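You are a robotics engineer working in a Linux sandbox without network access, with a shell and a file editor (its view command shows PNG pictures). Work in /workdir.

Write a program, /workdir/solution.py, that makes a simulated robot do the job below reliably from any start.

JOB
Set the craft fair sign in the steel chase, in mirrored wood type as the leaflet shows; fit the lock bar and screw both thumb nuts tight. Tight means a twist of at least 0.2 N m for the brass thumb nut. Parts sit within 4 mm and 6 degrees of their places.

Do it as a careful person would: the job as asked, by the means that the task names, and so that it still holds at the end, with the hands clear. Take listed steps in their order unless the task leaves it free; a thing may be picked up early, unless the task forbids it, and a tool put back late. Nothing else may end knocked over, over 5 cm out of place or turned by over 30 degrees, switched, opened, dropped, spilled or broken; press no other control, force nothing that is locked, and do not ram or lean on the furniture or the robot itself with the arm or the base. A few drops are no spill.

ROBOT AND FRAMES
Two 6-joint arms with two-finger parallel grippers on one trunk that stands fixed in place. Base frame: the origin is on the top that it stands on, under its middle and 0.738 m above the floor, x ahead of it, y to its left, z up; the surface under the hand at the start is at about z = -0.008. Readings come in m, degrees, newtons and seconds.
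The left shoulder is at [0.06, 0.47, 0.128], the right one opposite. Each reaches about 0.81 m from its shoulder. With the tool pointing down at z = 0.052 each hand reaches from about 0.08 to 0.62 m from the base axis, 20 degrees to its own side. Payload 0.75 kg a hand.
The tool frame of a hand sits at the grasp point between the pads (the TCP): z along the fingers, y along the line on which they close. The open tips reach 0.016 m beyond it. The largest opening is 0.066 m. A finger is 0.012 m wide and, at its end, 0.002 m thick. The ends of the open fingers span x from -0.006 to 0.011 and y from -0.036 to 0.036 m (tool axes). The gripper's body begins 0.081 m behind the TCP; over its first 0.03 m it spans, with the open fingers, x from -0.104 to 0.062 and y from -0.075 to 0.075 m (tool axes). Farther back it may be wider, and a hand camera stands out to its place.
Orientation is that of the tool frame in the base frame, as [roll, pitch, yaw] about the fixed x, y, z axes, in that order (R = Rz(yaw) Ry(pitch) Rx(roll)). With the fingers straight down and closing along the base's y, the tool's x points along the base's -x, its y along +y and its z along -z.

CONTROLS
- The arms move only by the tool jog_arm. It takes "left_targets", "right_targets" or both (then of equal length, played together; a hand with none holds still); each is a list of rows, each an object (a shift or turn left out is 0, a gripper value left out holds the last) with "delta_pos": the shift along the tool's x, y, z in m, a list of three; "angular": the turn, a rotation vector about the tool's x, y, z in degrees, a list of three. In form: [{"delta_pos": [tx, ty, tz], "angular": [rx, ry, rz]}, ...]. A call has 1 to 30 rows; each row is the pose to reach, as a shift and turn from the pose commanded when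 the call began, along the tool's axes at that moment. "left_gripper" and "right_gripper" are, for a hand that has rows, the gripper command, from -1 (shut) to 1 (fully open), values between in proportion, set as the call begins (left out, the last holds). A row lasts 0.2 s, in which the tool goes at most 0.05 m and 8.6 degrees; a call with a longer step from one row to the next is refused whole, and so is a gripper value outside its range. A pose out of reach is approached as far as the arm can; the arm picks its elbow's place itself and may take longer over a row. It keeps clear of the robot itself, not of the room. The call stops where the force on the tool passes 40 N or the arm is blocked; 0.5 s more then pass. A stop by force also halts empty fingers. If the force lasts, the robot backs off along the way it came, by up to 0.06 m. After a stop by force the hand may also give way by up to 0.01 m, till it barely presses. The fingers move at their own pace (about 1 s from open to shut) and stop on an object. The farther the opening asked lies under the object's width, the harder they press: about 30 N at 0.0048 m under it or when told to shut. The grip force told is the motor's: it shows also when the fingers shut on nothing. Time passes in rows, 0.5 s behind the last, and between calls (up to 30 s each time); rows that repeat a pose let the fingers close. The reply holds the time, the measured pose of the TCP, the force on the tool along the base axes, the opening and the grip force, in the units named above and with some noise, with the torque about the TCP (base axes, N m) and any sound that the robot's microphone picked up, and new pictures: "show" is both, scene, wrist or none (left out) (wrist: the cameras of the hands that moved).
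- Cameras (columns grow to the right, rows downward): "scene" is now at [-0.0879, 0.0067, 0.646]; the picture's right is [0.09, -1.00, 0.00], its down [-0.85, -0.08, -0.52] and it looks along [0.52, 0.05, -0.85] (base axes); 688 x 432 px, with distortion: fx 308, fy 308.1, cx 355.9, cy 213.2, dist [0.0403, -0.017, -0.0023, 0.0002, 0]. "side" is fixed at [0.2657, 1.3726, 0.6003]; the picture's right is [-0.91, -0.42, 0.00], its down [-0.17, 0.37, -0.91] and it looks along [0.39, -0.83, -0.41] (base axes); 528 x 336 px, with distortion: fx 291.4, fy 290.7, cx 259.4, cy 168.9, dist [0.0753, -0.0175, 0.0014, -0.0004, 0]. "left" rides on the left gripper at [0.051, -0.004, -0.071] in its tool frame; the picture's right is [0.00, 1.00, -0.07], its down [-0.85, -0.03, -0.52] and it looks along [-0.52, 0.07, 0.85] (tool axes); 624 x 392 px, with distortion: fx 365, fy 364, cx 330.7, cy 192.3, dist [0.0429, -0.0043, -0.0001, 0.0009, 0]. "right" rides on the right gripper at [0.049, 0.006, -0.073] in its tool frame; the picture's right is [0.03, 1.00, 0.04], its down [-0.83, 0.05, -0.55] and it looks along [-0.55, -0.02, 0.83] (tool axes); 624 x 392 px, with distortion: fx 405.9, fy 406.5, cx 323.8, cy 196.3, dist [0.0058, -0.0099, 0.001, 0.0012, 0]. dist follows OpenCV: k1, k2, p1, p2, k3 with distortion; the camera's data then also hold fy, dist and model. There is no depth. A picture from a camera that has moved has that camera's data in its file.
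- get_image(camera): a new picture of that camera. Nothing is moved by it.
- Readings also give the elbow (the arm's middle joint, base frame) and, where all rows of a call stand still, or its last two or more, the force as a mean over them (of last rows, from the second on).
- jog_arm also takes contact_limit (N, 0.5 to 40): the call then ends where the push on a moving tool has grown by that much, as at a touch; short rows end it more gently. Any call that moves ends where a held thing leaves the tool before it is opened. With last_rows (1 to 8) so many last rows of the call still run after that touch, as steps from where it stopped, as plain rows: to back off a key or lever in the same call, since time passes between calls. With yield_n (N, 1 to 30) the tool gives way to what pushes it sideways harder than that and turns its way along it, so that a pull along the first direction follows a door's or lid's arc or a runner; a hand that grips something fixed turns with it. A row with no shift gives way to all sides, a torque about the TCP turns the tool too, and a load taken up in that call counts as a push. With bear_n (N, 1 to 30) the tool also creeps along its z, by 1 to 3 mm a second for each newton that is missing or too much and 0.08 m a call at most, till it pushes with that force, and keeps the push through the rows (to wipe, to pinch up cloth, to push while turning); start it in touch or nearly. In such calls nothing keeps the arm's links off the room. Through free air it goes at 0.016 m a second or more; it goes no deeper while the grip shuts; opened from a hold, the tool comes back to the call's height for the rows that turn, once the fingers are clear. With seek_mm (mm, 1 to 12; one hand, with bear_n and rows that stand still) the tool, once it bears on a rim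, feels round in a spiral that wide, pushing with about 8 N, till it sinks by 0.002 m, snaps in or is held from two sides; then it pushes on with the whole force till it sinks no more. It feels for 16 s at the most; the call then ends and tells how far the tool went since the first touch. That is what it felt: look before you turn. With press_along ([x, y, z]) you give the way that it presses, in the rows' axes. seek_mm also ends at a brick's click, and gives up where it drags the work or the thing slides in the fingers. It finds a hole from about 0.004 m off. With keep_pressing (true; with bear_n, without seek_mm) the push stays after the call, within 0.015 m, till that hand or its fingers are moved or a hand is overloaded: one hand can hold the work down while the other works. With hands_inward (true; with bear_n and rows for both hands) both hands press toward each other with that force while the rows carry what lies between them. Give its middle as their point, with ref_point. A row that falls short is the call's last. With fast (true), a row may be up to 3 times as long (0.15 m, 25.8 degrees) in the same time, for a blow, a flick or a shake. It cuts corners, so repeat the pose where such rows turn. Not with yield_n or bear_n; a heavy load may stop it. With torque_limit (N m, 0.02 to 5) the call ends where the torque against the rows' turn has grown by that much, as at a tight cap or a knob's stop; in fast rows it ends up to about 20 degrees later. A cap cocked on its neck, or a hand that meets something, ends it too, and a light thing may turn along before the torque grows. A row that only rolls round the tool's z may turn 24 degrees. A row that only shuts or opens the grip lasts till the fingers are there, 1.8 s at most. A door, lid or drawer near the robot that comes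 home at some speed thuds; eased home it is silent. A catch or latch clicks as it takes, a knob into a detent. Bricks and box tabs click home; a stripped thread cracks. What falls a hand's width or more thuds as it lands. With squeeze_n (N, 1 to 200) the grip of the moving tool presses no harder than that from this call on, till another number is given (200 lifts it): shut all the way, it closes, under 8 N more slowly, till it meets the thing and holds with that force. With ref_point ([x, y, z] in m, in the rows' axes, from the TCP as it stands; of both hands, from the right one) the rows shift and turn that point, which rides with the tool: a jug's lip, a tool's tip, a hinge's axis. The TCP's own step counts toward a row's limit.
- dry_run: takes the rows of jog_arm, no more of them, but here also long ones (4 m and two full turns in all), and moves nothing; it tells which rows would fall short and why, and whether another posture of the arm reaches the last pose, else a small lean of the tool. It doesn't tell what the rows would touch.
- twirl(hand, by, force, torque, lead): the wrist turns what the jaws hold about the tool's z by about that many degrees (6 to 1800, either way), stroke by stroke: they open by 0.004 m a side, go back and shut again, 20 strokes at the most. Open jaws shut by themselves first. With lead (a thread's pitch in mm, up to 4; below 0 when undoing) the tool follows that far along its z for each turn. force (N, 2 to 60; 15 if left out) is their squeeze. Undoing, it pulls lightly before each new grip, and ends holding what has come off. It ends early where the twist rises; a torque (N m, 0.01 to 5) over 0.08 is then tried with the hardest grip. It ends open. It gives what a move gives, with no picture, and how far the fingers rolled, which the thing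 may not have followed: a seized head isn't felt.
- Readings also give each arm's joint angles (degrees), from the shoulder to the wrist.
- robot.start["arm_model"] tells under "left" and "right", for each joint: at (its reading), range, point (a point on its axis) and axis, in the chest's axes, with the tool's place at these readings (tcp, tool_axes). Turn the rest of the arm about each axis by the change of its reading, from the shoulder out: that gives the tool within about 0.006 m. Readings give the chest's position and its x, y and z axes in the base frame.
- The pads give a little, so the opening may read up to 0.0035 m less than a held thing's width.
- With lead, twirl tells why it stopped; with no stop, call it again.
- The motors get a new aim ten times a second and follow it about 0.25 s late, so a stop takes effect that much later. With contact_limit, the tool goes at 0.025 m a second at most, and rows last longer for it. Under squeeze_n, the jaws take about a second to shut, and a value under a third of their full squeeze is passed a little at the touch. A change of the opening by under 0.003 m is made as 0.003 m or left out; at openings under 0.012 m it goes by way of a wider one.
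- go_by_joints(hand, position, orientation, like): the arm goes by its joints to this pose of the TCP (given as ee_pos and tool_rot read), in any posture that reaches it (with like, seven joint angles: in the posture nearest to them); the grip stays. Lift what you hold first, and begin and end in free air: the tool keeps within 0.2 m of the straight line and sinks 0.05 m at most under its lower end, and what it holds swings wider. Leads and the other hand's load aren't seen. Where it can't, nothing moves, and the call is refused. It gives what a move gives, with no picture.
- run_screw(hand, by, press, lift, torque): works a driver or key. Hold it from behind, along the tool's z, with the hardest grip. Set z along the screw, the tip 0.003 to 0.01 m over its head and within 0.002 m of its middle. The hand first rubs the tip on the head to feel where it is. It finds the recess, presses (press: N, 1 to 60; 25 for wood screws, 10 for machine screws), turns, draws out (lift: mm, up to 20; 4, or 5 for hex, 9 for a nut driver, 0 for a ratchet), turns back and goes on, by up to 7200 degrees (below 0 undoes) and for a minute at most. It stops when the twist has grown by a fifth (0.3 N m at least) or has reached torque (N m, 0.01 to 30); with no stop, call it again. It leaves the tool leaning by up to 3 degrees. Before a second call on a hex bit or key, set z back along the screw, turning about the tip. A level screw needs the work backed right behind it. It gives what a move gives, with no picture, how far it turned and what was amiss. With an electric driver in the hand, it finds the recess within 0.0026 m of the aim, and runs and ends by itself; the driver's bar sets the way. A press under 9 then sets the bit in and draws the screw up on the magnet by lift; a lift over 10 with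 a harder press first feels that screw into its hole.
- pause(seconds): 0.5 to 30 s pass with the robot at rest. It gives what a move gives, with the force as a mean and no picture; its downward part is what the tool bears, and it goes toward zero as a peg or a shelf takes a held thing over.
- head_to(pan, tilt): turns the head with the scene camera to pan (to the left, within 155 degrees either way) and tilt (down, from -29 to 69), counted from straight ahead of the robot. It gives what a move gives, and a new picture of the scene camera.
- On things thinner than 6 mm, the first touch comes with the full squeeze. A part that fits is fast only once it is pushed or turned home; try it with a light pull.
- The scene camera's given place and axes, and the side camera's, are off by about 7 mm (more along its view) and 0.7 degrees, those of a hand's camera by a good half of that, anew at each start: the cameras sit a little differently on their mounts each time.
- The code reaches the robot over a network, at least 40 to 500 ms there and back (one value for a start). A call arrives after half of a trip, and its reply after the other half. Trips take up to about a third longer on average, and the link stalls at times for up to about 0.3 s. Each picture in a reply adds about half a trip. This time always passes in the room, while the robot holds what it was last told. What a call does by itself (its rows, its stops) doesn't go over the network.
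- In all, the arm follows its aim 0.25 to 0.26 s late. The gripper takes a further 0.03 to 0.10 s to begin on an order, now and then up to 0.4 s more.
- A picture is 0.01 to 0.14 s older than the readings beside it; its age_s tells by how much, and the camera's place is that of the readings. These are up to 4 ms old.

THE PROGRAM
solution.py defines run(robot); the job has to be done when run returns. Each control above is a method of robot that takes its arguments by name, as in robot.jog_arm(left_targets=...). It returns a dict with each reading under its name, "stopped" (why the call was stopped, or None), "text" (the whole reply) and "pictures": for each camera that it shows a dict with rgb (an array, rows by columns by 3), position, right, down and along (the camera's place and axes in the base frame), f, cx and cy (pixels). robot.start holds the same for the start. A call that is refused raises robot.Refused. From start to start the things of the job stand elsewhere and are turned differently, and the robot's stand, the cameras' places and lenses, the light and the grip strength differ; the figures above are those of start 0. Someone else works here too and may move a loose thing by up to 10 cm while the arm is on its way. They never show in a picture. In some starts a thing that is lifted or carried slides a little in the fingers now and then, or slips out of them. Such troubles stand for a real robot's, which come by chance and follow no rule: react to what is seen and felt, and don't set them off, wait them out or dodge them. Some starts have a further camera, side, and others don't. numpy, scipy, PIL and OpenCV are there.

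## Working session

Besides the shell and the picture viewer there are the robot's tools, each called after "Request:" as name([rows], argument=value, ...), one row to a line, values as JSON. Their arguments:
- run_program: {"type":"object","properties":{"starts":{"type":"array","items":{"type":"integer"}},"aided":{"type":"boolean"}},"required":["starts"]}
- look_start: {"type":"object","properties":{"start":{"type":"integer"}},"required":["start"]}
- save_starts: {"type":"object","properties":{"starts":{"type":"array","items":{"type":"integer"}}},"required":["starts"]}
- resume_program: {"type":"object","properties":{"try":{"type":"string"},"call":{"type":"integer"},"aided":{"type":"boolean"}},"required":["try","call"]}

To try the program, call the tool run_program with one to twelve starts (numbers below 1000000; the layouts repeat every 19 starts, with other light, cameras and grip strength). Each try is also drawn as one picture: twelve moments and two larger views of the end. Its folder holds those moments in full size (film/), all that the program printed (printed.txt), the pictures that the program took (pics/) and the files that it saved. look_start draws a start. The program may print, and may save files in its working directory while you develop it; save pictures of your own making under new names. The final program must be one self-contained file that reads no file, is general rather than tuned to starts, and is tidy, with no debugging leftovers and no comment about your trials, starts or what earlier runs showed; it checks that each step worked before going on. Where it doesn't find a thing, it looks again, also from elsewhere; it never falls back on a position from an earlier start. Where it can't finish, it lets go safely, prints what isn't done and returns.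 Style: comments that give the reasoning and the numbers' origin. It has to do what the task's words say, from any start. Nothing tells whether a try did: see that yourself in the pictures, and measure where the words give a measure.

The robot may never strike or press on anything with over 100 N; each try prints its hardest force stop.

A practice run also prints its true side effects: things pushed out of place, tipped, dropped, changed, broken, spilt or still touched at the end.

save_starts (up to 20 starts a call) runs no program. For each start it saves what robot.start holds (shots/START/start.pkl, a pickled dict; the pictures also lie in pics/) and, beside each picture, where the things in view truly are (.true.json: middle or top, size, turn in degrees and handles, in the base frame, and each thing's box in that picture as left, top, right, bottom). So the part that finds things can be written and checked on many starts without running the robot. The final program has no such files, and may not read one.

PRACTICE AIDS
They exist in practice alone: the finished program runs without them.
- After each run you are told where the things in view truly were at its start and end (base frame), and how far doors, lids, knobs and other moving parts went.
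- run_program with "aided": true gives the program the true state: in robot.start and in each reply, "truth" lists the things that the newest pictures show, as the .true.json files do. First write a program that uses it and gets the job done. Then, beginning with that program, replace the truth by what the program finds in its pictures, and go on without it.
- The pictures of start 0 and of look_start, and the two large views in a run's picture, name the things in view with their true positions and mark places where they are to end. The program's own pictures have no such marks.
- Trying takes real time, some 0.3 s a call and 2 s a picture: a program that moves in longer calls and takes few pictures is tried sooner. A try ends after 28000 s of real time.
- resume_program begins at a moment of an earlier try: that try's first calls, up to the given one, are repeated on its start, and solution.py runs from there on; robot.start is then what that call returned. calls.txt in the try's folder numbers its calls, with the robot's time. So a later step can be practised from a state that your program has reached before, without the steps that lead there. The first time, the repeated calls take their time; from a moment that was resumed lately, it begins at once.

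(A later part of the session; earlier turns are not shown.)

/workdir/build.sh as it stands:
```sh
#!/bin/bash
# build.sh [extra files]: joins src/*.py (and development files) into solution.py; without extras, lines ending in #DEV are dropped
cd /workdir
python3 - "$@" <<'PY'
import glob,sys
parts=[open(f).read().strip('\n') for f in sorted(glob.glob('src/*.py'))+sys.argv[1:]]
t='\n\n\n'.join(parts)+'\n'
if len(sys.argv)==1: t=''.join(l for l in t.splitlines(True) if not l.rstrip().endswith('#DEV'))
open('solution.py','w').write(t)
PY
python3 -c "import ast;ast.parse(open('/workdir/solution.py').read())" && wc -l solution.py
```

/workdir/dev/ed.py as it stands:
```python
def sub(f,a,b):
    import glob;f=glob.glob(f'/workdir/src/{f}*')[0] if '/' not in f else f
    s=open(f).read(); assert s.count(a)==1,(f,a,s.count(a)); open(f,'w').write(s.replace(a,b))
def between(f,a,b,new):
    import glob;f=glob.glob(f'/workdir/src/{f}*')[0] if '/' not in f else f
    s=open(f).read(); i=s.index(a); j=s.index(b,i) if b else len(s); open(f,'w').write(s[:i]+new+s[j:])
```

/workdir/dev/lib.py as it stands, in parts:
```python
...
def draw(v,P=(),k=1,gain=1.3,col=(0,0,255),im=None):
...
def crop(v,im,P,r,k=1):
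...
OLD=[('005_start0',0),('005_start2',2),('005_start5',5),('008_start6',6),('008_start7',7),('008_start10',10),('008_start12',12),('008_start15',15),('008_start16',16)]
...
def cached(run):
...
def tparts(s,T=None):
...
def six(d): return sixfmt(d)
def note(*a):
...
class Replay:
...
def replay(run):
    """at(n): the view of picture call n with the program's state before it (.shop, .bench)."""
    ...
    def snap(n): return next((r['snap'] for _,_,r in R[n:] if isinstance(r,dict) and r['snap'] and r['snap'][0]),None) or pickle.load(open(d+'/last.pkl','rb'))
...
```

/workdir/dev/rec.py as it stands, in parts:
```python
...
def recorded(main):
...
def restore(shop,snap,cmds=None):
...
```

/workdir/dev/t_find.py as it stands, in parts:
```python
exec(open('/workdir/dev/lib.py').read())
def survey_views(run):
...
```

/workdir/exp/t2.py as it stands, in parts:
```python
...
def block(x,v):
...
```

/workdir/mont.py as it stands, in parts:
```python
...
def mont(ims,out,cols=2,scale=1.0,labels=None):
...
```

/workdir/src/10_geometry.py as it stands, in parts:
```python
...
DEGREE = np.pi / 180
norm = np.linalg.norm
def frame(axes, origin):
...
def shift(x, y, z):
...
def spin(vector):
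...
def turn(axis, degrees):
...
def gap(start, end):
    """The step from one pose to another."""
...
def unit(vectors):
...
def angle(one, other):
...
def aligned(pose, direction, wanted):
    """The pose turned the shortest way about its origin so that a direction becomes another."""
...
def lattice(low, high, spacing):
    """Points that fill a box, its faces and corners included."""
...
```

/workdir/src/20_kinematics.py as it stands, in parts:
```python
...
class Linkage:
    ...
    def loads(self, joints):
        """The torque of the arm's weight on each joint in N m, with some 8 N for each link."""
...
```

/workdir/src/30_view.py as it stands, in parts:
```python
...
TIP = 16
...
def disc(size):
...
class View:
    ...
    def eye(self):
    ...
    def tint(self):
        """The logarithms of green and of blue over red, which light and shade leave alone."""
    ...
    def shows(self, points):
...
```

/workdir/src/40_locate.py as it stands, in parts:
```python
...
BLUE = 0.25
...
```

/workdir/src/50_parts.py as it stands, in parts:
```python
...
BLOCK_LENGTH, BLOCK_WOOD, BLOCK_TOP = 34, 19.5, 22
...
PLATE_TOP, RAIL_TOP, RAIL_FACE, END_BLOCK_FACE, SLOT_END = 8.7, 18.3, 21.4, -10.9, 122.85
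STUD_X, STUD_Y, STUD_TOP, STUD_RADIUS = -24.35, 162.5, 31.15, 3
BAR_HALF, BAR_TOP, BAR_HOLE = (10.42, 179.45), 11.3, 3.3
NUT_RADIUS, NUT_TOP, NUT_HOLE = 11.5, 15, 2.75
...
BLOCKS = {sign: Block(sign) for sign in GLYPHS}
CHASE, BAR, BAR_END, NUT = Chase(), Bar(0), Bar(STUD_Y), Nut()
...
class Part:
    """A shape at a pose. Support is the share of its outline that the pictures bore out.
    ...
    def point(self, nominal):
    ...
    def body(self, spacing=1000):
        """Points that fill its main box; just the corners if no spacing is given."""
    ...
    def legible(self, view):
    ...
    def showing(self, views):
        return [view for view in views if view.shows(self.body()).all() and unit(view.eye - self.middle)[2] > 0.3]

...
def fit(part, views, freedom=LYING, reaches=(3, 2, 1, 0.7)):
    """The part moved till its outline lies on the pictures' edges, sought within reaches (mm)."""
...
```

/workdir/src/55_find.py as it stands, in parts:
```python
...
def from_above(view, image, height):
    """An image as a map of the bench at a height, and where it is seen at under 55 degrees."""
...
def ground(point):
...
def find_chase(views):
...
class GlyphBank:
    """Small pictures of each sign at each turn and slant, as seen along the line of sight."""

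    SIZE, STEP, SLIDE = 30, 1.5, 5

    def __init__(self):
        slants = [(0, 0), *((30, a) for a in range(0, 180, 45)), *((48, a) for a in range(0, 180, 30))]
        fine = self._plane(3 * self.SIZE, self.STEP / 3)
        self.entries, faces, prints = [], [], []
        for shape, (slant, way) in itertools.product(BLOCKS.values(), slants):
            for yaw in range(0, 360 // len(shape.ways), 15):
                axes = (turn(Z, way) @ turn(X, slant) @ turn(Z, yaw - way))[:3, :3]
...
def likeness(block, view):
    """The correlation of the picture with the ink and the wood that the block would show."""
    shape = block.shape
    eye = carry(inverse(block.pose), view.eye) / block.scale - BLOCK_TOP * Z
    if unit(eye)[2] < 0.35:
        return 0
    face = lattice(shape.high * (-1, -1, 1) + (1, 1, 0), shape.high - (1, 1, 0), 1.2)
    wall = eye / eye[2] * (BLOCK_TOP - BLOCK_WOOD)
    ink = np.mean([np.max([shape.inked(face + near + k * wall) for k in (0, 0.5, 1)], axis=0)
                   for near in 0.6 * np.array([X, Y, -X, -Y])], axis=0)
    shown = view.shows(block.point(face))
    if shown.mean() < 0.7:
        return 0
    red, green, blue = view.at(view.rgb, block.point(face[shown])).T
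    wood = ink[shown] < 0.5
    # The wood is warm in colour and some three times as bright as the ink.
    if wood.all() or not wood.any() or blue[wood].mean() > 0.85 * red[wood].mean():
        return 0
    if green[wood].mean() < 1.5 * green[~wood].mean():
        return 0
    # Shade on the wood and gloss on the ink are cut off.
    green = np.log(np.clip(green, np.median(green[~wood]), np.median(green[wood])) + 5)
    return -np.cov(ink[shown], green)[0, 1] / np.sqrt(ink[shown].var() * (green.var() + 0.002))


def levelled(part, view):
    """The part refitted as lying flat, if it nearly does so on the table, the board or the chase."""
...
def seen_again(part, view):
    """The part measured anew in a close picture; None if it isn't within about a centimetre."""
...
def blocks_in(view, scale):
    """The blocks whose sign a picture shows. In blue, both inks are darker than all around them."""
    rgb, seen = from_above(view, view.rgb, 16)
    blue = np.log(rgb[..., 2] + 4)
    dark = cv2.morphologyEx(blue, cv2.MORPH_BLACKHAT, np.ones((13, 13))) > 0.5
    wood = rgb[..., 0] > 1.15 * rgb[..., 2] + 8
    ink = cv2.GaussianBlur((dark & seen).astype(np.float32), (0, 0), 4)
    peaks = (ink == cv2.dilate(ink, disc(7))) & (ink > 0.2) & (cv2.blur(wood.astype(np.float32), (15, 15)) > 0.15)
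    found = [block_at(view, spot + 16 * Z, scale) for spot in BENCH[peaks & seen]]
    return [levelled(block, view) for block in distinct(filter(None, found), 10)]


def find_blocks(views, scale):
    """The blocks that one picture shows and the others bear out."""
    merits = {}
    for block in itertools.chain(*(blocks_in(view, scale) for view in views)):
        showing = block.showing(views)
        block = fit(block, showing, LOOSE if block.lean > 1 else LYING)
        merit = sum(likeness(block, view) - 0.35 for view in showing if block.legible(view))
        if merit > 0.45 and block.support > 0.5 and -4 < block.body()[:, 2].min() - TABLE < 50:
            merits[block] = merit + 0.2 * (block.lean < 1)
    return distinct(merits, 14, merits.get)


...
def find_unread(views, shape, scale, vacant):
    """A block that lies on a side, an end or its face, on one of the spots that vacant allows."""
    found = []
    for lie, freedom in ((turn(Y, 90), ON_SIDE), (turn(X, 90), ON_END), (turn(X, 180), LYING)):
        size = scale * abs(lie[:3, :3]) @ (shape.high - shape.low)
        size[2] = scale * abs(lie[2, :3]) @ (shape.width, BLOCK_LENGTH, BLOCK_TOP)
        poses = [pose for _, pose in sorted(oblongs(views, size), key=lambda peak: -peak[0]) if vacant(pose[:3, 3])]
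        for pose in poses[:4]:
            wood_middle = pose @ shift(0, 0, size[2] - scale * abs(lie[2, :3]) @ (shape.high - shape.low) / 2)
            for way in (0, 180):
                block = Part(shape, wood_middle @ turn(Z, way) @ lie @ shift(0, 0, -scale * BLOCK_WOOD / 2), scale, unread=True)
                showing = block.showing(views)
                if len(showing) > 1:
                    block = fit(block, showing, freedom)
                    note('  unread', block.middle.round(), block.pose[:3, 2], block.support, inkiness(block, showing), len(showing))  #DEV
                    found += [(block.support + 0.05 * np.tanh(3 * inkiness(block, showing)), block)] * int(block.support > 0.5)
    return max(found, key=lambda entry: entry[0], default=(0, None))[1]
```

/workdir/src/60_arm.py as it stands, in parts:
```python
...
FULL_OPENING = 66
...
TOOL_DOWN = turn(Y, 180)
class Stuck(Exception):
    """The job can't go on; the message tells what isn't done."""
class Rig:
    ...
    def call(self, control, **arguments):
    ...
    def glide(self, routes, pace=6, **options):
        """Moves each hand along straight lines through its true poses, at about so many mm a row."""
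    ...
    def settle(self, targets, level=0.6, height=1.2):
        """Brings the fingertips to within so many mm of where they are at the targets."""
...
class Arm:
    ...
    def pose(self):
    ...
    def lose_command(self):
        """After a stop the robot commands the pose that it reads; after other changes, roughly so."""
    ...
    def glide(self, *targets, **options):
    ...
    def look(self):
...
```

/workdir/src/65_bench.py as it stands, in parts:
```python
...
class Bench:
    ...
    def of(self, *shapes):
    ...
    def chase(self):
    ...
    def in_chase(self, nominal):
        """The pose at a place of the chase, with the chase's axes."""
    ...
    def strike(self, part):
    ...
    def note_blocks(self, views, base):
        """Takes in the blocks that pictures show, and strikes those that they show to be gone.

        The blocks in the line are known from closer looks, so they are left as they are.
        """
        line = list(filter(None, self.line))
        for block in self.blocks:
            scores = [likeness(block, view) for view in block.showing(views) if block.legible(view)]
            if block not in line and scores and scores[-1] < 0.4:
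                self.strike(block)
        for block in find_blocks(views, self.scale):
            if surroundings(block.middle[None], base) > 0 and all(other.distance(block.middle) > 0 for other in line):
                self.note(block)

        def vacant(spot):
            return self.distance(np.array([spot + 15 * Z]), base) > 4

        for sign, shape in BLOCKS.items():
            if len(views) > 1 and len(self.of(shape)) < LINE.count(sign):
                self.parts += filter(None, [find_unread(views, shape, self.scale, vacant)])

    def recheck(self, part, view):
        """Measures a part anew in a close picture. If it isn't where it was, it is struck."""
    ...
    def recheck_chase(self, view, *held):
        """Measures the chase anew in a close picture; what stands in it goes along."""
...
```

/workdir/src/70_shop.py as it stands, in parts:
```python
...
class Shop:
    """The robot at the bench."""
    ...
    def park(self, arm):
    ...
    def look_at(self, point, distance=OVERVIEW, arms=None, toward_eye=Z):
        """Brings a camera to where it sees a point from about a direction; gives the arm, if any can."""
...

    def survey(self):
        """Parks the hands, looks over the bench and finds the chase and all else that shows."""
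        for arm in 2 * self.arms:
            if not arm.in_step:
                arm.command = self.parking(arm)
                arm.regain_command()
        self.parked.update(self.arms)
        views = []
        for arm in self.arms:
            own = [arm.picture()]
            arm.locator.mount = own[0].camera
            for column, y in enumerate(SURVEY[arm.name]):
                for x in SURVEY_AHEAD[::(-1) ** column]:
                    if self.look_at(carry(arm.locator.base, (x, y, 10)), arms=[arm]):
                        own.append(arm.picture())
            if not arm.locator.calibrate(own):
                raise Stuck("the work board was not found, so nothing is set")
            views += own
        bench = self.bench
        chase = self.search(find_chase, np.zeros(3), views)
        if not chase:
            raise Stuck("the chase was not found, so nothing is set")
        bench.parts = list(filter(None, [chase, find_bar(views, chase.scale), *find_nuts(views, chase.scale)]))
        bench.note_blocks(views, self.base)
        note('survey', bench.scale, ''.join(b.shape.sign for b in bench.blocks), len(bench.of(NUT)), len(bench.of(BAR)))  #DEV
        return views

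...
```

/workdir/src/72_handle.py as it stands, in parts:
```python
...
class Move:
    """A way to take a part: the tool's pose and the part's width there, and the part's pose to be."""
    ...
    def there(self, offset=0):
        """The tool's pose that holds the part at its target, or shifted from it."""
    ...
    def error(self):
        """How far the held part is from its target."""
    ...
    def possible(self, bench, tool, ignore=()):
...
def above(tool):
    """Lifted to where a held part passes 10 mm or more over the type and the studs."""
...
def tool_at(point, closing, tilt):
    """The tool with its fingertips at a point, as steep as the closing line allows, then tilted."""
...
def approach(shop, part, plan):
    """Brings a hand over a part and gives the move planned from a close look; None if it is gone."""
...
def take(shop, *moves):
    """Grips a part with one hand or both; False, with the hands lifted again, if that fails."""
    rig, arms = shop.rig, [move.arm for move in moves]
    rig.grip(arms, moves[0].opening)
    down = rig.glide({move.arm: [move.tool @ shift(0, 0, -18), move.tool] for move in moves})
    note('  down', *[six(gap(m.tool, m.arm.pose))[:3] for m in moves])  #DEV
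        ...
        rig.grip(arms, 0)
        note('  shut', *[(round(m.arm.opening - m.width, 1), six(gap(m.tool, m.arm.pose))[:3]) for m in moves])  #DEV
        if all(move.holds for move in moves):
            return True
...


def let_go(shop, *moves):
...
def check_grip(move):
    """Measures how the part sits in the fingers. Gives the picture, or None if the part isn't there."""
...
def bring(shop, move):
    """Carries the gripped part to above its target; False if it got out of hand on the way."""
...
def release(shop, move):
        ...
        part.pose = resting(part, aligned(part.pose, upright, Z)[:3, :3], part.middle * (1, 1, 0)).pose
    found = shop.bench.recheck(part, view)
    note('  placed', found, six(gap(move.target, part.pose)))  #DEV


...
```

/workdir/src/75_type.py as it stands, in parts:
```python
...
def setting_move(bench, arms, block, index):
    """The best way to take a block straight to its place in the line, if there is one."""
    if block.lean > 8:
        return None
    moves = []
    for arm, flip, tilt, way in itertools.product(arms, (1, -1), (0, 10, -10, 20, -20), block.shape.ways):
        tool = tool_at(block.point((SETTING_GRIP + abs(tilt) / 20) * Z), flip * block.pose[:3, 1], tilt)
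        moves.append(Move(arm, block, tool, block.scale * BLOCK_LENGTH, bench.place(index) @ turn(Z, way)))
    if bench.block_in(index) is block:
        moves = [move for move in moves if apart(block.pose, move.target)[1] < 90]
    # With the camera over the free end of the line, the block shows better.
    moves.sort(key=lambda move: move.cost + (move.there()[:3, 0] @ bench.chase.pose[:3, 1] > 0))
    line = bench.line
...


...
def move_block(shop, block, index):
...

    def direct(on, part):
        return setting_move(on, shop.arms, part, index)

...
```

View /workdir/v/a.png

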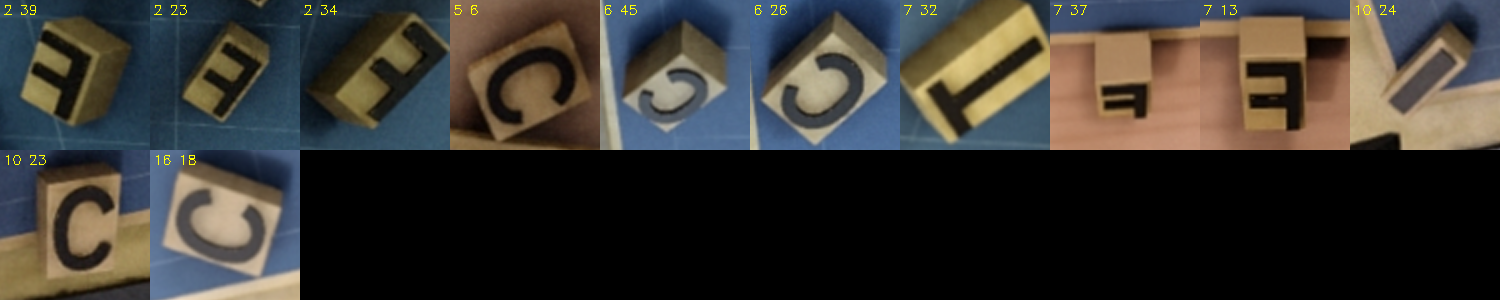

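```bash
cd /workdir && cat > dev/t_recall.py <<'E'
__name__='x';exec(open('/workdir/dev/t_find.py').read())
NOTES=False;ims=[];lab=[];tot=ok=false=0;spots=[];_ba=block_at;T0=0;nv=ns=0
def block_at(v,spot,sc): spots.append(spot);return _ba(v,spot,sc)
for run,s in OLD+[(a,int(a.split('start')[1])) for a in sys.argv[1:]]:
    V,L=cached(run) if run<'009' else survey_views(run);V=[v for v in V if getattr(v,'tag','survey')=='survey']
    sc=find_chase(V).scale;T=[t for t in tparts(s%19) if 'block' in t[0]]
    for v in V:
        spots.clear();t0=time.time();F=blocks_in(v,sc);T0+=time.time()-t0;nv+=1;ns+=len(spots);blocks_in.cache_clear()
        false+=sum(all(norm(p.middle-t[1])>20 for t in T) for p in F)*(len(T)==10)
        for t in T:
            sign='*' if 'flower' in t[0] else t[0].split()[1].upper()
            if t[3]>80 or not v.shows(t[1]+lattice((-15,-15,10),(15,15,10),30)).all() or angle(v.eye-t[1],Z)>50: continue
            tot+=1;c=[p for p in F if norm(p.middle-t[1])<20]
            if c and c[0].shape.sign==sign and abs(c[0].lean-t[3])<12: ok+=1;continue
            face=t[1]+10*Z;d=min([norm(np.cross(x-face,unit(v.eye-face))) for x in spots],default=99);b=_ba(v,face,sc)
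            p=fit(Part(BLOCKS[sign],shift(*t[1][:2],ground(t[1]))@turn(Z,t[2]),sc),[v])
            print(s,sign,'got',c and (c[0].shape.sign,round(c[0].lean)),'peak off %.0f'%d,'centred:',b and (b.shape.sign,round(b.lean)),'true fit sup %.2f like %.2f'%(p.support,likeness(p,v)))
            ims.append(crop(v,draw(v,k=2),t[1],75,2));lab.append(f'{s} {angle(v.eye-t[1],Z):.0f}')
print(ok,'of',tot,'false',false,'%.2f s/view %.1f spots'%(T0/nv,ns/nv));mont(ims,'v/a.png',10,1,lab)
E
python3 dev/t_recall.py 011_start4
```

```text
0 T got ('T', 44) peak off 13 centred: ('T', 2) true fit sup 0.81 like 0.95
0 F got [] peak off 13 centred: ('F', 1) true fit sup 0.81 like 0.95
0 T got [] peak off 15 centred: ('T', 1) true fit sup 0.82 like 0.94
0 C got [] peak off 17 centred: ('C', 1) true fit sup 0.81 like 0.97
0 I got [] peak off 12 centred: ('I', 3) true fit sup 0.85 like 0.95
0 T got [] peak off 15 centred: ('T', 1) true fit sup 0.81 like 0.91
2 F got [] peak off 17 centred: ('F', 1) true fit sup 0.90 like 0.95
2 F got ('F', 57) peak off 14 centred: ('F', 2) true fit sup 0.97 like 0.97
2 C got [] peak off 15 centred: ('C', 1) true fit sup 0.87 like 0.97
2 F got [] peak off 23 centred: ('F', 7) true fit sup 0.83 like 0.98
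2 R got [] peak off 18 centred: ('R', 0) true fit sup 0.94 like 0.97
5 F got [] peak off 15 centred: ('F', 1) true fit sup 0.83 like 0.97
5 C got [] peak off 13 centred: ('C', 2) true fit sup 0.82 like 0.97
5 R got [] peak off 20 centred: ('R', 1) true fit sup 0.91 like 0.98
5 R got [] peak off 22 centred: ('R', 1) true fit sup 0.83 like 0.94
6 I got [] peak off 69 centred: ('I', 29) true fit sup 0.90 like 0.98
6 R got [] peak off 13 centred: ('R', 1) true fit sup 0.87 like 0.98
6 C got [] peak off 18 centred: None true fit sup 0.85 like 0.00
6 C got [] peak off 16 centred: ('C', 1) true fit sup 0.89 like 0.97
7 T got [] peak off 15 centred: ('T', 1) true fit sup 0.85 like 0.96
7 I got [] peak off 10 centred: ('I', 1) true fit sup 0.92 like 0.97
7 C got [] peak off 19 centred: ('C', 1) true fit sup 0.87 like 0.97
7 C got [] peak off 16 centred: ('C', 1) true fit sup 0.90 like 0.97
7 R got [] peak off 18 centred: ('R', 1) true fit sup 0.89 like 0.97
7 A got [] peak off 22 centred: ('A', 1) true fit sup 0.88 like 0.95
7 R got [] peak off 23 centred: ('R', 1) true fit sup 0.83 like 0.90
7 F got [] peak off 3 centred: None true fit sup 0.37 like 0.00
7 F got [] peak off 11 centred: ('F', 29) true fit sup 0.35 like 0.00
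10 A got [] peak off 20 centred: ('A', 0) true fit sup 0.91 like 0.97
10 C got [] peak off 21 centred: ('C', 2) true fit sup 0.83 like 0.97
10 F got [] peak off 20 centred: ('F', 1) true fit sup 0.90 like 0.97
12 A got [] peak off 17 centred: ('A', 1) true fit sup 0.87 like 0.98
12 R got [] peak off 15 centred: ('R', 1) true fit sup 0.88 like 0.97
15 F got [] peak off 18 centred: ('F', 1) true fit sup 0.90 like 0.97
15 C got [] peak off 20 centred: ('C', 1) true fit sup 0.85 like 0.96
15 F got [] peak off 15 centred: ('F', 1) true fit sup 0.93 like 0.97
16 C got [] peak off 19 centred: ('C', 1) true fit sup 0.90 like 0.97
16 F got [] peak off 18 centred: ('F', 0) true fit sup 0.83 like 0.95
16 R got [] peak off 14 centred: ('R', 1) true fit sup 0.89 like 0.95
16 T got [] peak off 19 centred: ('T', 1) true fit sup 0.86 like 0.98
16 F got [] peak off 19 centred: ('F', 1) true fit sup 0.87 like 0.96
4 R got [] peak off 19 centred: ('R', 1) true fit sup 0.93 like 0.96
4 F got [] peak off 17 centred: ('F', 1) true fit sup 0.80 like 0.95
4 F got [] peak off 19 centred: ('F', 0) true fit sup 0.94 like 0.98
4 R got [] peak off 15 centred: ('R', 1) true fit sup 0.90 like 0.98
4 * got [] peak off 20 centred: ('*', 0) true fit sup 0.89 like 0.97
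4 F got [] peak off 16 centred: ('F', 0) true fit sup 0.92 like 0.97
4 C got [] peak off 16 centred: ('C', 1) true fit sup 0.90 like 0.98
4 R got [] peak off 16 centred: ('R', 3) true fit sup 0.84 like 0.97
4 C got [] peak off 16 centred: ('C', 1) true fit sup 0.88 like 0.97
141 of 191 false 1 0.61 s/view 7.1 spots
```

```bash
cd /workdir && python3 - <<'E'
exec(open('/workdir/dev/ed.py').read())
between('55','    """The blocks whose sign a picture shows.','    found = [block_at(view','''    """The blocks whose sign a picture shows.

    They are sought where there is much ink: strokes up to 12 mm wide that lack the warm colour of
    what is on both sides of them, or the flower's deep red.
    """
    warmth = np.maximum(cv2.blur(view.rgb[..., 0] - view.rgb[..., 2], (2, 2)), 0)
    around = cv2.morphologyEx(warmth, cv2.MORPH_CLOSE, disc(2 * round(6 * view.focal[0] / view.eye[2]) + 3))
    strokes = (around > 15) & (warmth < 0.35 * around) & (view.tint[..., 1] < BLUE + 0.1)
    red = (view.tint[..., 0] < -0.75) & (view.tint[..., 1] > view.tint[..., 0] - 0.25)
    ink, seen = from_above(view, (strokes | red).astype(np.float32), 16)
    ink = cv2.GaussianBlur(ink * seen, (0, 0), 4.5)
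    peaks = (ink == cv2.dilate(ink, disc(7))) & (ink > 0.12)
''')
sub('55','SIZE, STEP, SLIDE = 30, 1.5, 5','SIZE, STEP, SLIDE = 30, 1.5, 6')
E
python3 dev/t_recall.py 011_start4
```

```text
0 T got [] peak off 175 centred: ('T', 1) true fit sup 0.82 like 0.94
0 C got ('C', 17) peak off 6 centred: ('C', 1) true fit sup 0.81 like 0.97
0 T got [] peak off 146 centred: ('T', 1) true fit sup 0.81 like 0.91
0 F got [] peak off 60 centred: ('F', 1) true fit sup 0.87 like 0.97
2 F got [] peak off 63 centred: ('F', 2) true fit sup 0.87 like 0.97
2 F got [] peak off 64 centred: ('F', 1) true fit sup 0.93 like 0.97
5 F got [] peak off 75 centred: ('F', 2) true fit sup 0.89 like 0.98
5 F got [] peak off 75 centred: ('F', 1) true fit sup 0.90 like 0.97
5 F got [] peak off 105 centred: ('F', 1) true fit sup 0.84 like 0.95
6 C got [] peak off 6 centred: None true fit sup 0.85 like 0.00
7 * got [] peak off 47 centred: ('*', 0) true fit sup 0.73 like 0.98
7 F got [] peak off 4 centred: None true fit sup 0.37 like 0.00
15 F got [] peak off 20 centred: ('F', 2) true fit sup 0.80 like 0.96
15 F got [] peak off 20 centred: ('F', 1) true fit sup 0.93 like 0.97
16 F got [] peak off 132 centred: ('F', 0) true fit sup 0.83 like 0.95
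4 * got [] peak off 78 centred: ('*', 0) true fit sup 0.89 like 0.97
175 of 191 false 0 0.19 s/view 1.9 spots
```

View /workdir/v/a.png

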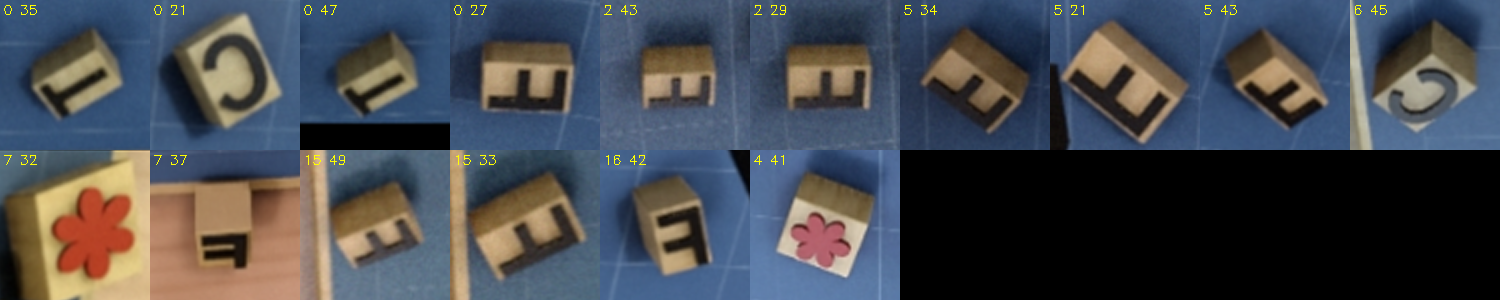

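```bash
cd /workdir && python3 - <<'E'
exec(open('/workdir/dev/ed.py').read())
between('55','    red = (view.tint[..., 0] < -0.75)','    found = [block_at(view','''    layers, seen = from_above(view, np.dstack([strokes, view.tint]), 16)
    red = (cv2.morphologyEx(layers[..., 1], cv2.MORPH_BLACKHAT, disc(17)) > 0.3) & (layers[..., 1] < -0.5)
    ink = cv2.GaussianBlur((layers[..., 0] + 0.5 * red) * seen, (0, 0), 4.5)
    peaks = (ink == cv2.dilate(ink, disc(11))) & (ink > 0.055)
''')
sub('55',"or the flower's deep red.","or a spot that is redder than all round it.")
sub('50','if view.shows(self.body()).all() and','if view.shows(self.body(10)).mean() > 0.7 and')
sub('55','''        merit = sum(likeness(block, view) - 0.35 for view in showing if block.legible(view))
''','''        merit = sum(score - 0.35 for score in readings(block, showing))
''')
sub('55','''def find_blocks(''','''def readings(block, views):
    """The block's likeness in each view that has its whole sign in plain sight."""
    return [likeness(block, view) for view in views
            if block.legible(view) and view.shows(block.point(block.shape.rim + BLOCK_WOOD * Z)).mean() > 0.9]


def find_blocks(''')
sub('65','scores = [likeness(block, view) for view in block.showing(views) if block.legible(view)]','scores = readings(block, views)')
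E
python3 dev/t_recall.py 011_start4 | tail; sed -i 's/d>2 or/d>4 or/' dev/t_find.py; python3 dev/t_find.py 2>&1 | grep -v unread | tr '\n' ' ' | sed 's/==/\n/g; s/  */ /g'
```

```text
0 C got ('C', 17) peak off 6 centred: ('C', 1) true fit sup 0.81 like 0.97
6 C got [] peak off 6 centred: None true fit sup 0.85 like 0.00
7 F got [] peak off 4 centred: None true fit sup 0.37 like 0.00
15 F got [] peak off 20 centred: ('F', 2) true fit sup 0.80 like 0.96
15 F got [] peak off 20 centred: ('F', 1) true fit sup 0.93 like 0.97
186 of 191 false 0 0.33 s/view 3.5 spots

 005_start0 AACFFIRRT 17s R [-68. 199. 17.] lean 90 z [0.03 1. 0. ] sup 0.51 ~ letter a block d 54.6 tilt 0 
 005_start2 *AACFFIRRT 7s 
 005_start5 *AACFFIRRT 8s 
 008_start6 *AACFFIRRT 15s R [-207. -297. 1.] lean 90 z [-0.99 0.16 -0. ] sup 0.71 ~ letter r block d 1.9 tilt 90 C [ 3. -396. 11.] lean 180 z [ 0. 0. -1.] sup 0.64 ~ letter c block d 0.2 tilt 0 
 008_start7 *AACFFIRRT 7s 
 008_start10 *AACFFIRT 13s 
 008_start12 *AACFIRRT 15s I [-72. 340. 11.] lean 0 z [-0. 0. 1.] sup 0.88 ~ letter f block d 75.6 tilt 0 A [-200. -200. 2.] lean 90 z [-0.99 -0.16 -0. ] sup 0.65 ~ letter a block d 0.7 tilt 90 
 008_start15 *AACFIRRT 19s R [ -94. -455. 1.] lean 90 z [-0.25 -0.97 -0. ] sup 0.60 ~ letter r block d 1.6 tilt 90 I [ -14. -406. 11.] lean 180 z [ 0. 0. -1.] sup 0.63 ~ letter f block d 4.6 tilt 0 
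 008_start16 *AACFFIRRT 11s R [-193. -215. 1.] lean 90 z [-0.99 0.12 0. ] sup 0.78 ~ letter r block d 1.8 tilt 90 
 011_start4 *AACFFIRRT 13s 
```

```bash
cd /workdir && python3 - <<'E'
exec(open('/workdir/dev/ed.py').read())
sub('55','int(block.support > 0.5)','int(block.support > 0.55)')
sub('55','< 1.5 * green[~wood]','< 1.35 * green[~wood]')
sub('55',"                    note('  unread'","                    if block.support > 0.45: note('  unread'")
sub('70','''    def survey(self):''','''    def look_round(self, part):
        """Pictures of a part from close by: from behind its face, from the side and from before it."""
        before = unit(part.pose[:3, 2] * (1, 1, 0) + 0.01 * X)
        arms = (self.look_at(part.middle, 200, toward_eye=Z + 0.6 * side) for side in (-before, np.cross(Z, before), before))
        return [arm.look() for arm in arms if arm]

    def survey(self):''')
sub('75','''    def direct(on, part):''','''    if block.lean > 8:
        # From afar, how a block leans or lies can't be told for sure.
        views = shop.look_round(block)
        bench.strike(block)
        bench.note_blocks(views, shop.base)
        block = next((other for other in bench.of(block.shape) if norm(other.middle - block.middle) < 20), None)
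        if not block:
            return

    def direct(on, part):''')
sub('72','''    found = shop.bench.recheck(part, view)
    note('  placed', found, six(gap(move.target, part.pose)))  #DEV
''','''    if not part.unread:
        shop.bench.recheck(part, view)
    note('  placed', part in shop.bench.parts, six(gap(move.target, part.pose)))  #DEV
''')
sub('72','(round(m.arm.opening - m.width, 1), six(gap(m.tool, m.arm.pose))[:3])',"f'{m.arm.opening - m.width:.1f} {six(gap(m.tool, m.arm.pose))[:3]}'")
E
cat > src/80_bar.py <<'E'
# ------------------------------------------------------------------------------------------------
# Fitting the lock bar
# ------------------------------------------------------------------------------------------------

# Each hand takes the bar at one hole, so that its camera sees that hole and the chase round its
# stud. The fingertips are this high up the bar.
BAR_GRIP = 4
# Between the bar and the end blocks there is no room for a finger. So the bar is let go this high
# over the plate, with the studs right through it, and slides down the rest of the way.
BAR_DROP = RAIL_TOP - PLATE_TOP - BAR_GRIP + 2.5


def bar_seat(bench):
    return Part(BAR, bench.in_chase((STUD_X, 0, PLATE_TOP)), bench.scale)


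def bar_end(bar, arm):
    """The bar with its origin at the hole on an arm's side, and y pointing out along it."""
    ends = (bar.pose @ turn(Z, way) @ shift(0, bar.scale * STUD_Y, 0) for way in (0, 180))
    return Part(BAR_END, max(ends, key=lambda end: arm.side * end[1, 3]), bar.scale)


def end_move(bench, arm, end):
    """The best way for a hand to take its end of the bar to its stud, if there is one."""
    tools = (tool_at(end.point((BAR_GRIP + abs(tilt) / 20) * Z), -end.pose[:3, 0], tilt) for tilt in (0, 10, -10, 20, -20))
    moves = [Move(arm, end, tool, end.scale * 2 * BAR_HALF[0], bar_end(bar_seat(bench), arm).pose) for tool in tools]
    return min((move for move in moves if move.possible(bench, move.tool, bench.of(BAR))
                and move.possible(bench, move.there((BAR_DROP + 1) * Z), bench.of(BAR))), key=lambda move: move.cost, default=None)


def bar_moves(bench, arms, bar):
    """A move for each hand, if the bar lies flat and about along the chase, and both can get at it."""
    if bar.lean > 8 or abs(bar.pose[:3, 1] @ bench.chase.pose[:3, 1]) < np.cos(25 * DEGREE):
        return None
    moves = [end_move(bench, arm, bar_end(bar, arm)) for arm in arms]
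    return moves if all(moves) else None


def thread_bar(shop, moves):
    """Carries the gripped bar over the studs and lowers it onto them; False if that fails."""
    rig, bench = shop.rig, shop.bench
    rise = bench.scale * (STUD_TOP - PLATE_TOP)
    rig.glide({move.arm: [above(move.tool)] for move in moves})
    if not all(move.holds for move in moves):
        return False
    rig.glide({move.arm: [move.there((rise + 14) * Z), move.there((rise + 4) * Z)] for move in moves})
    pending = moves
    for _ in range(6):
        for move in pending:
            view = check_grip(move)
            if view is None:
                return False
            bench.recheck_chase(view, move.part)
            move.target = bar_end(bar_seat(bench), move.arm).pose
        rig.settle({move.arm: move.there((rise + 2.5) * Z) for move in pending}, 0.5)
        note('  over studs', *[m.error - rise * Z for m in moves])  #DEV
        rig.glide({move.arm: [move.there((rise - 7) * Z)] for move in pending}, 2)
        note('  on studs', *[m.error - rise * Z for m in moves])  #DEV
        pending = [move for move in moves if move.error[2] > rise - 3]
        if not pending:
            rig.glide({move.arm: [move.there(BAR_DROP * Z)] for move in moves}, 2)
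            note('  down', *[m.error for m in moves])  #DEV
            return True
        rig.glide({move.arm: [move.there((rise + 3) * Z)] for move in pending}, 2)
    return False


def fit_bar(shop):
    bench = shop.bench
    bar = bench.of(BAR)[0]
    moves = bar_moves(bench, shop.arms, bar)
    for arm in shop.arms:
        shop.park(arm)
    for move in moves:
        shop.move(move.arm, above(move.tool), FULL_OPENING)
    for k, move in enumerate(moves):
        view = move.arm.look()
        end = seen_again(move.part, view)
        note('  end', end and six(gap(move.part.pose, end.pose)), end and end.support)  #DEV
        moves[k] = end_move(bench, move.arm, levelled(end, view))
    if take(shop, *moves):
        bench.strike(bar)
        if not thread_bar(shop, moves):
            raise Stuck("bar")
        let_go(shop, *moves)
        for move in moves:
            view = move.arm.look()
            end = seen_again(replace(move.part, pose=move.target), view)
            note('  seated', end and six(gap(move.target, end.pose)), end and end.support)  #DEV
        bench.note(bar_seat(bench))
E
cat > src/85_nuts.py <<'E'
# ------------------------------------------------------------------------------------------------
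# Screwing on the thumb nuts
# ------------------------------------------------------------------------------------------------

# The fingertips are this high up the nut, which is knurled from 4 mm up.
NUT_GRIP = 6


def nut_tool(pose, yaw):
    """The tool on a nut at a pose. The nut has to be on the tool's axis, about which it will turn."""
    return shift(*pose[:3, 3]) @ shift(0, 0, NUT_GRIP + TIP) @ turn(Z, yaw) @ TOOL_DOWN


def nut_move(bench, arms, nut, stud):
    """The best way to take a nut straight to a stud's top, if there is one."""
    if nut.lean > 8:
        return None
    moves = []
    for arm, yaw in itertools.product(arms, range(0, 360, 20)):
        # On the stud the camera is to be on the inner side, from where it sees the most of the grid.
        inward = (bench.chase.pose[:3, 3] - stud[:3, 3])
        turned = np.arctan2(inward[1], inward[0]) / DEGREE - yaw
        target = frame(spin(Z * turned * DEGREE) @ aligned(nut.pose, nut.pose[:3, 2], Z)[:3, :3], stud[:3, 3])
        moves.append(Move(arm, nut, nut_tool(nut.pose, yaw), nut.scale * 2 * NUT_RADIUS, target))
    moves.sort(key=lambda move: move.cost)
    return next((move for move in moves if move.possible(bench, move.tool) and move.possible(bench, move.there())), None)
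E
cat > dev/mkstate.py <<'E'
# mkstate.py run call -> dev/state.py with resumed(robot), the program's state after that call
exec(open('/workdir/dev/lib.py').read())
import base64
at=replay(sys.argv[1]);n=int(sys.argv[2]);s=at.snap(n+1);c=at.R[n][2]['snap'][2] if n+1<len(at.R) else s[2]
open('/workdir/dev/state.py','w').write(f'''def resumed(robot):
    import base64
    shop=Shop(robot);restore(shop,*_pickle.loads(base64.b64decode({base64.b64encode(pickle.dumps((s,c)))!r})));return shop
''')
E
cat > dev/x.py <<'E'
def main(robot):
    shop=resumed(robot);bench=shop.bench;rig=shop.rig
    fit_bar(shop)
    stud=bench.in_chase((STUD_X,STUD_Y,STUD_TOP))
    nut=min(bench.of(NUT),key=lambda n:norm(n.middle-stud[:3,3]))
    move=approach(shop,nut,lambda p:nut_move(bench,shop.arms[:1],p,stud));arm=move.arm
    if take(shop,move) and bring(shop,move):
        arm.glide(move.there(4*Z),pace=4)
        v=check_grip(move);bench.recheck_chase(v,nut);move.target[:3,3]=bench.chase.point((STUD_X,STUD_Y,STUD_TOP))
        rig.settle({arm:move.there(2*Z)},.4)
        note('over',move.error,angle(arm.pose[:3,2],-Z))
        arm.glide(move.there(-4*Z),pace=1.5);note('on',move.error,rig.reply['left_ft_force'])
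        check_grip(move);note('on',move.error)
        for by in (360,720):
            r=rig.call('twirl',hand=arm.name,by=by,lead=1,force=15);arm.lose_command()
            note('twirled',move.error,arm.joints,arm.opening,r['left_ft_force'])
            r=rig.call('get_image',camera=arm.name);note([t for t in r.get('truth',[]) if 'nut' in t['name']],list(r))
run=recorded(main)
E
python3 dev/mkstate.py 011_start4 44 && ./build.sh dev/rec.py dev/state.py dev/x.py
```

```text
2191 solution.py
```

Request:
resume_program(try="011_start4", call=44, aided=true)

```text
start 4: the program crashed; ended at 250 s after 47 calls; force stops 0; side effects: the hand isn't clear of ts chase; picture: runs/012_start4/film.png
truly, at the start (base frame, m): steel type chase middle [0.317, 0.069, 0.018], turned -91.0 degrees; letter r block middle [0.304, 0.354, 0.014], turned -48.0 degrees; letter i block middle [0.23, 0.475, 0.014], turned -144.0 degrees; letter a block middle [0.302, -0.167, 0.014], turned -71.0 degrees; letter f block middle [0.397, 0.376, 0.014], turned -174.0 degrees; flower block middle [0.399, -0.156, 0.014], turned -19.0 degrees; letter t block middle [0.236, 0.283, 0.014], turned -80.0 degrees; letter f block middle [0.28, -0.258, 0.014], turned 0.0 degrees; letter a block middle [0.297, 0.47, 0.014], turned -75.0 degrees; letter r block middle [0.377, -0.255, 0.014], turned 78.0 degrees; letter c block middle [0.325, -0.322, 0.014], turned 92.0 degrees; lock bar middle [0.218, -0.019, 0.008], turned -91.0 degrees; brass thumb nut middle [0.501, 0.189, 0.01], turned 70.0 degrees; brass thumb nut middle [0.46, 0.021, 0.01], turned 100.0 degrees; blue work board middle [0.361, 0.068, -0.003], turned -91.0 degrees; typesetting leaflet middle [0.66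, 0.023, 0.123], turned -92.0 degrees
truly, at the end (base frame, m): steel type chase middle [0.317, 0.069, 0.018], turned -91.0 degrees; letter r block middle [0.304, 0.354, 0.014], turned -48.0 degrees; letter i block middle [0.23, 0.475, 0.014], turned -144.0 degrees; letter a block middle [0.302, -0.167, 0.014], turned -71.0 degrees; letter f block middle [0.397, 0.376, 0.014], turned -174.0 degrees; flower block middle [0.399, -0.156, 0.014], turned -19.0 degrees; letter t block middle [0.236, 0.283, 0.014], turned -80.0 degrees; letter f block middle [0.28, -0.258, 0.014], turned 0.0 degrees; letter a block middle [0.297, 0.47, 0.014], turned -75.0 degrees; letter r block middle [0.377, -0.255, 0.014], turned 78.0 degrees; letter c block middle [0.325, -0.322, 0.014], turned 92.0 degrees; lock bar middle [0.292, 0.069, 0.018], turned -91.0 degrees; brass thumb nut middle [0.296, 0.233, 0.037], turned -81.0 degrees; brass thumb nut middle [0.46, 0.021, 0.01], turned 100.0 degrees; blue work board middle [0.361, 0.068, -0.003], turned -91.0 degrees; purple t-shirt middle [0.324, -0.495, 0.023], its own corners (two of the hem, then the upper outer ends) [[0.237, -0.502, -0.008], [0.311, -0.49, -0.008], [0.369, -0.595, -0.008], [0.266, -0.419, -0.008]], the middle of its top edge [0.411, -0.523, -0.008], 21% lying open
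Traceback (most recent call last):
  File "solution.py", line 2151, in run
    try: main(_REC[0])
         ~~~~^^^^^^^^^
  File "solution.py", line 2190, in main
    r=rig.call('get_image',camera=arm.name);note([t for t in r.get('truth',[]) if 'nut' in t['name']],list(r))
  File "solution.py", line 1170, in call
    self.reply = getattr(self.robot, control)(**arguments)
                 ~~~~~~~~~~~~~~~~~~~~~~~~~~~~^^^^^^^^^^^^^
  File "solution.py", line 2138, in f
    s.put(name,kw,r);s.t=r['time']
                         ~^^^^^^^^
KeyError: 'time'
```

```bash
cd /workdir && cat $(ls -d runs/* | tail -1)/notes.txt | cut -c1-700
```

```text
6   end [-0.05  0.26 -0.48 -0.15 -0.22 -0.06] 0.99
7   end [ 0.02 -0.44 -0.62  0.1   0.22  0.06] 0.99
9   down [-0.44  1.07 -0.73] [ 0.56 -0.93 -0.67]
10   shut -0.6 [-0.55  1.37 -1.82] -0.6 [ 0.37 -1.04 -1.06]
13   held [ 1.46 -0.03 -1.23  0.01  0.2  -0.06] 0.89
13   chase [0.05 0.04 0.01] 0.94 22
14   held [ 0.82  0.1  -0.28 -0.15  0.06  0.04] 0.97
14   chase [ 0.13 -0.11 -0.  ] 1.00 21
19   over studs [-1.01 -0.03  3.09] [-0.3  -0.8   3.68]
20   on studs [ 0.17  0.44 -7.68] [-0.68 -0.29 -7.31]
21   down [-0.5   0.64  7.37] [-0.51  0.06  6.45]
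24   seated [-0.12  2.96  0.07  0.1  -0.19  0.05] 0.68
25   seated [-0.39  0.16  0.81 -2.31  0.01 -0.21] 0.77
25 move thumb nut [138. 123.   8.] 0 left True [-68. 163.  31.] tilt 0 0
31   down [ 0.07  0.21 -0.08]
32   shut -0.4 [-0.03  0.2  -0.48]
36   held [-1.16 -0.15  1.39  0.45  0.05  0.  ] 0.67
36   chase [-0.24  0.11 -0.01] 0.92 97
38   held [-0.11 -0.07  0.11  0.7   0.01 -0.  ] 0.66
38   chase [-0.06  0.08 -0.02] 0.93 62
43 over [-0.08 -0.41  2.57] 1.39
44 on [-0.87  0.44 -1.83] [-3.7, 1.6, 12.1]
45   held [ 1.01  0.07 -1.1   0.1   1.27  0.02] 0.71
45 on [-0.81  1.25 -0.69]
46   > twirl fingers rolled: 360.0 / strokes: 8
46 twirled [ 0.55  0.14 -2.08] [  46.41    4.15  120.08   -1.44   53.99 -108.78] 35.50 [0.2, -0.3, 1.3]
47 Traceback (most recent call last):
  File "solution.py", line 2151, in run
    try: main(_REC[0])
         ~~~~^^^^^^^^^
  File "solution.py", line 2190, in main
    r=rig.call('get_image',camera=arm.name);note([t for t in r.get('truth',[]) if 'nut' in t['name']],list(r))
  File "solution.py", line 1170, in call
    self.reply = getattr(self.robot, control)(**arguments)
                 ~~~~~~~~~~~~~~~~~~~~~~~~~~~~^^^^^^^^^^^^^
  File "solution.py", line 2138, in f
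    s.put(name,kw,r);s.t=r['time']
                         ~^^^^^^^^
KeyError: 'time'

47 end: sim 250.10 real 152.11 cpu 2.95
```

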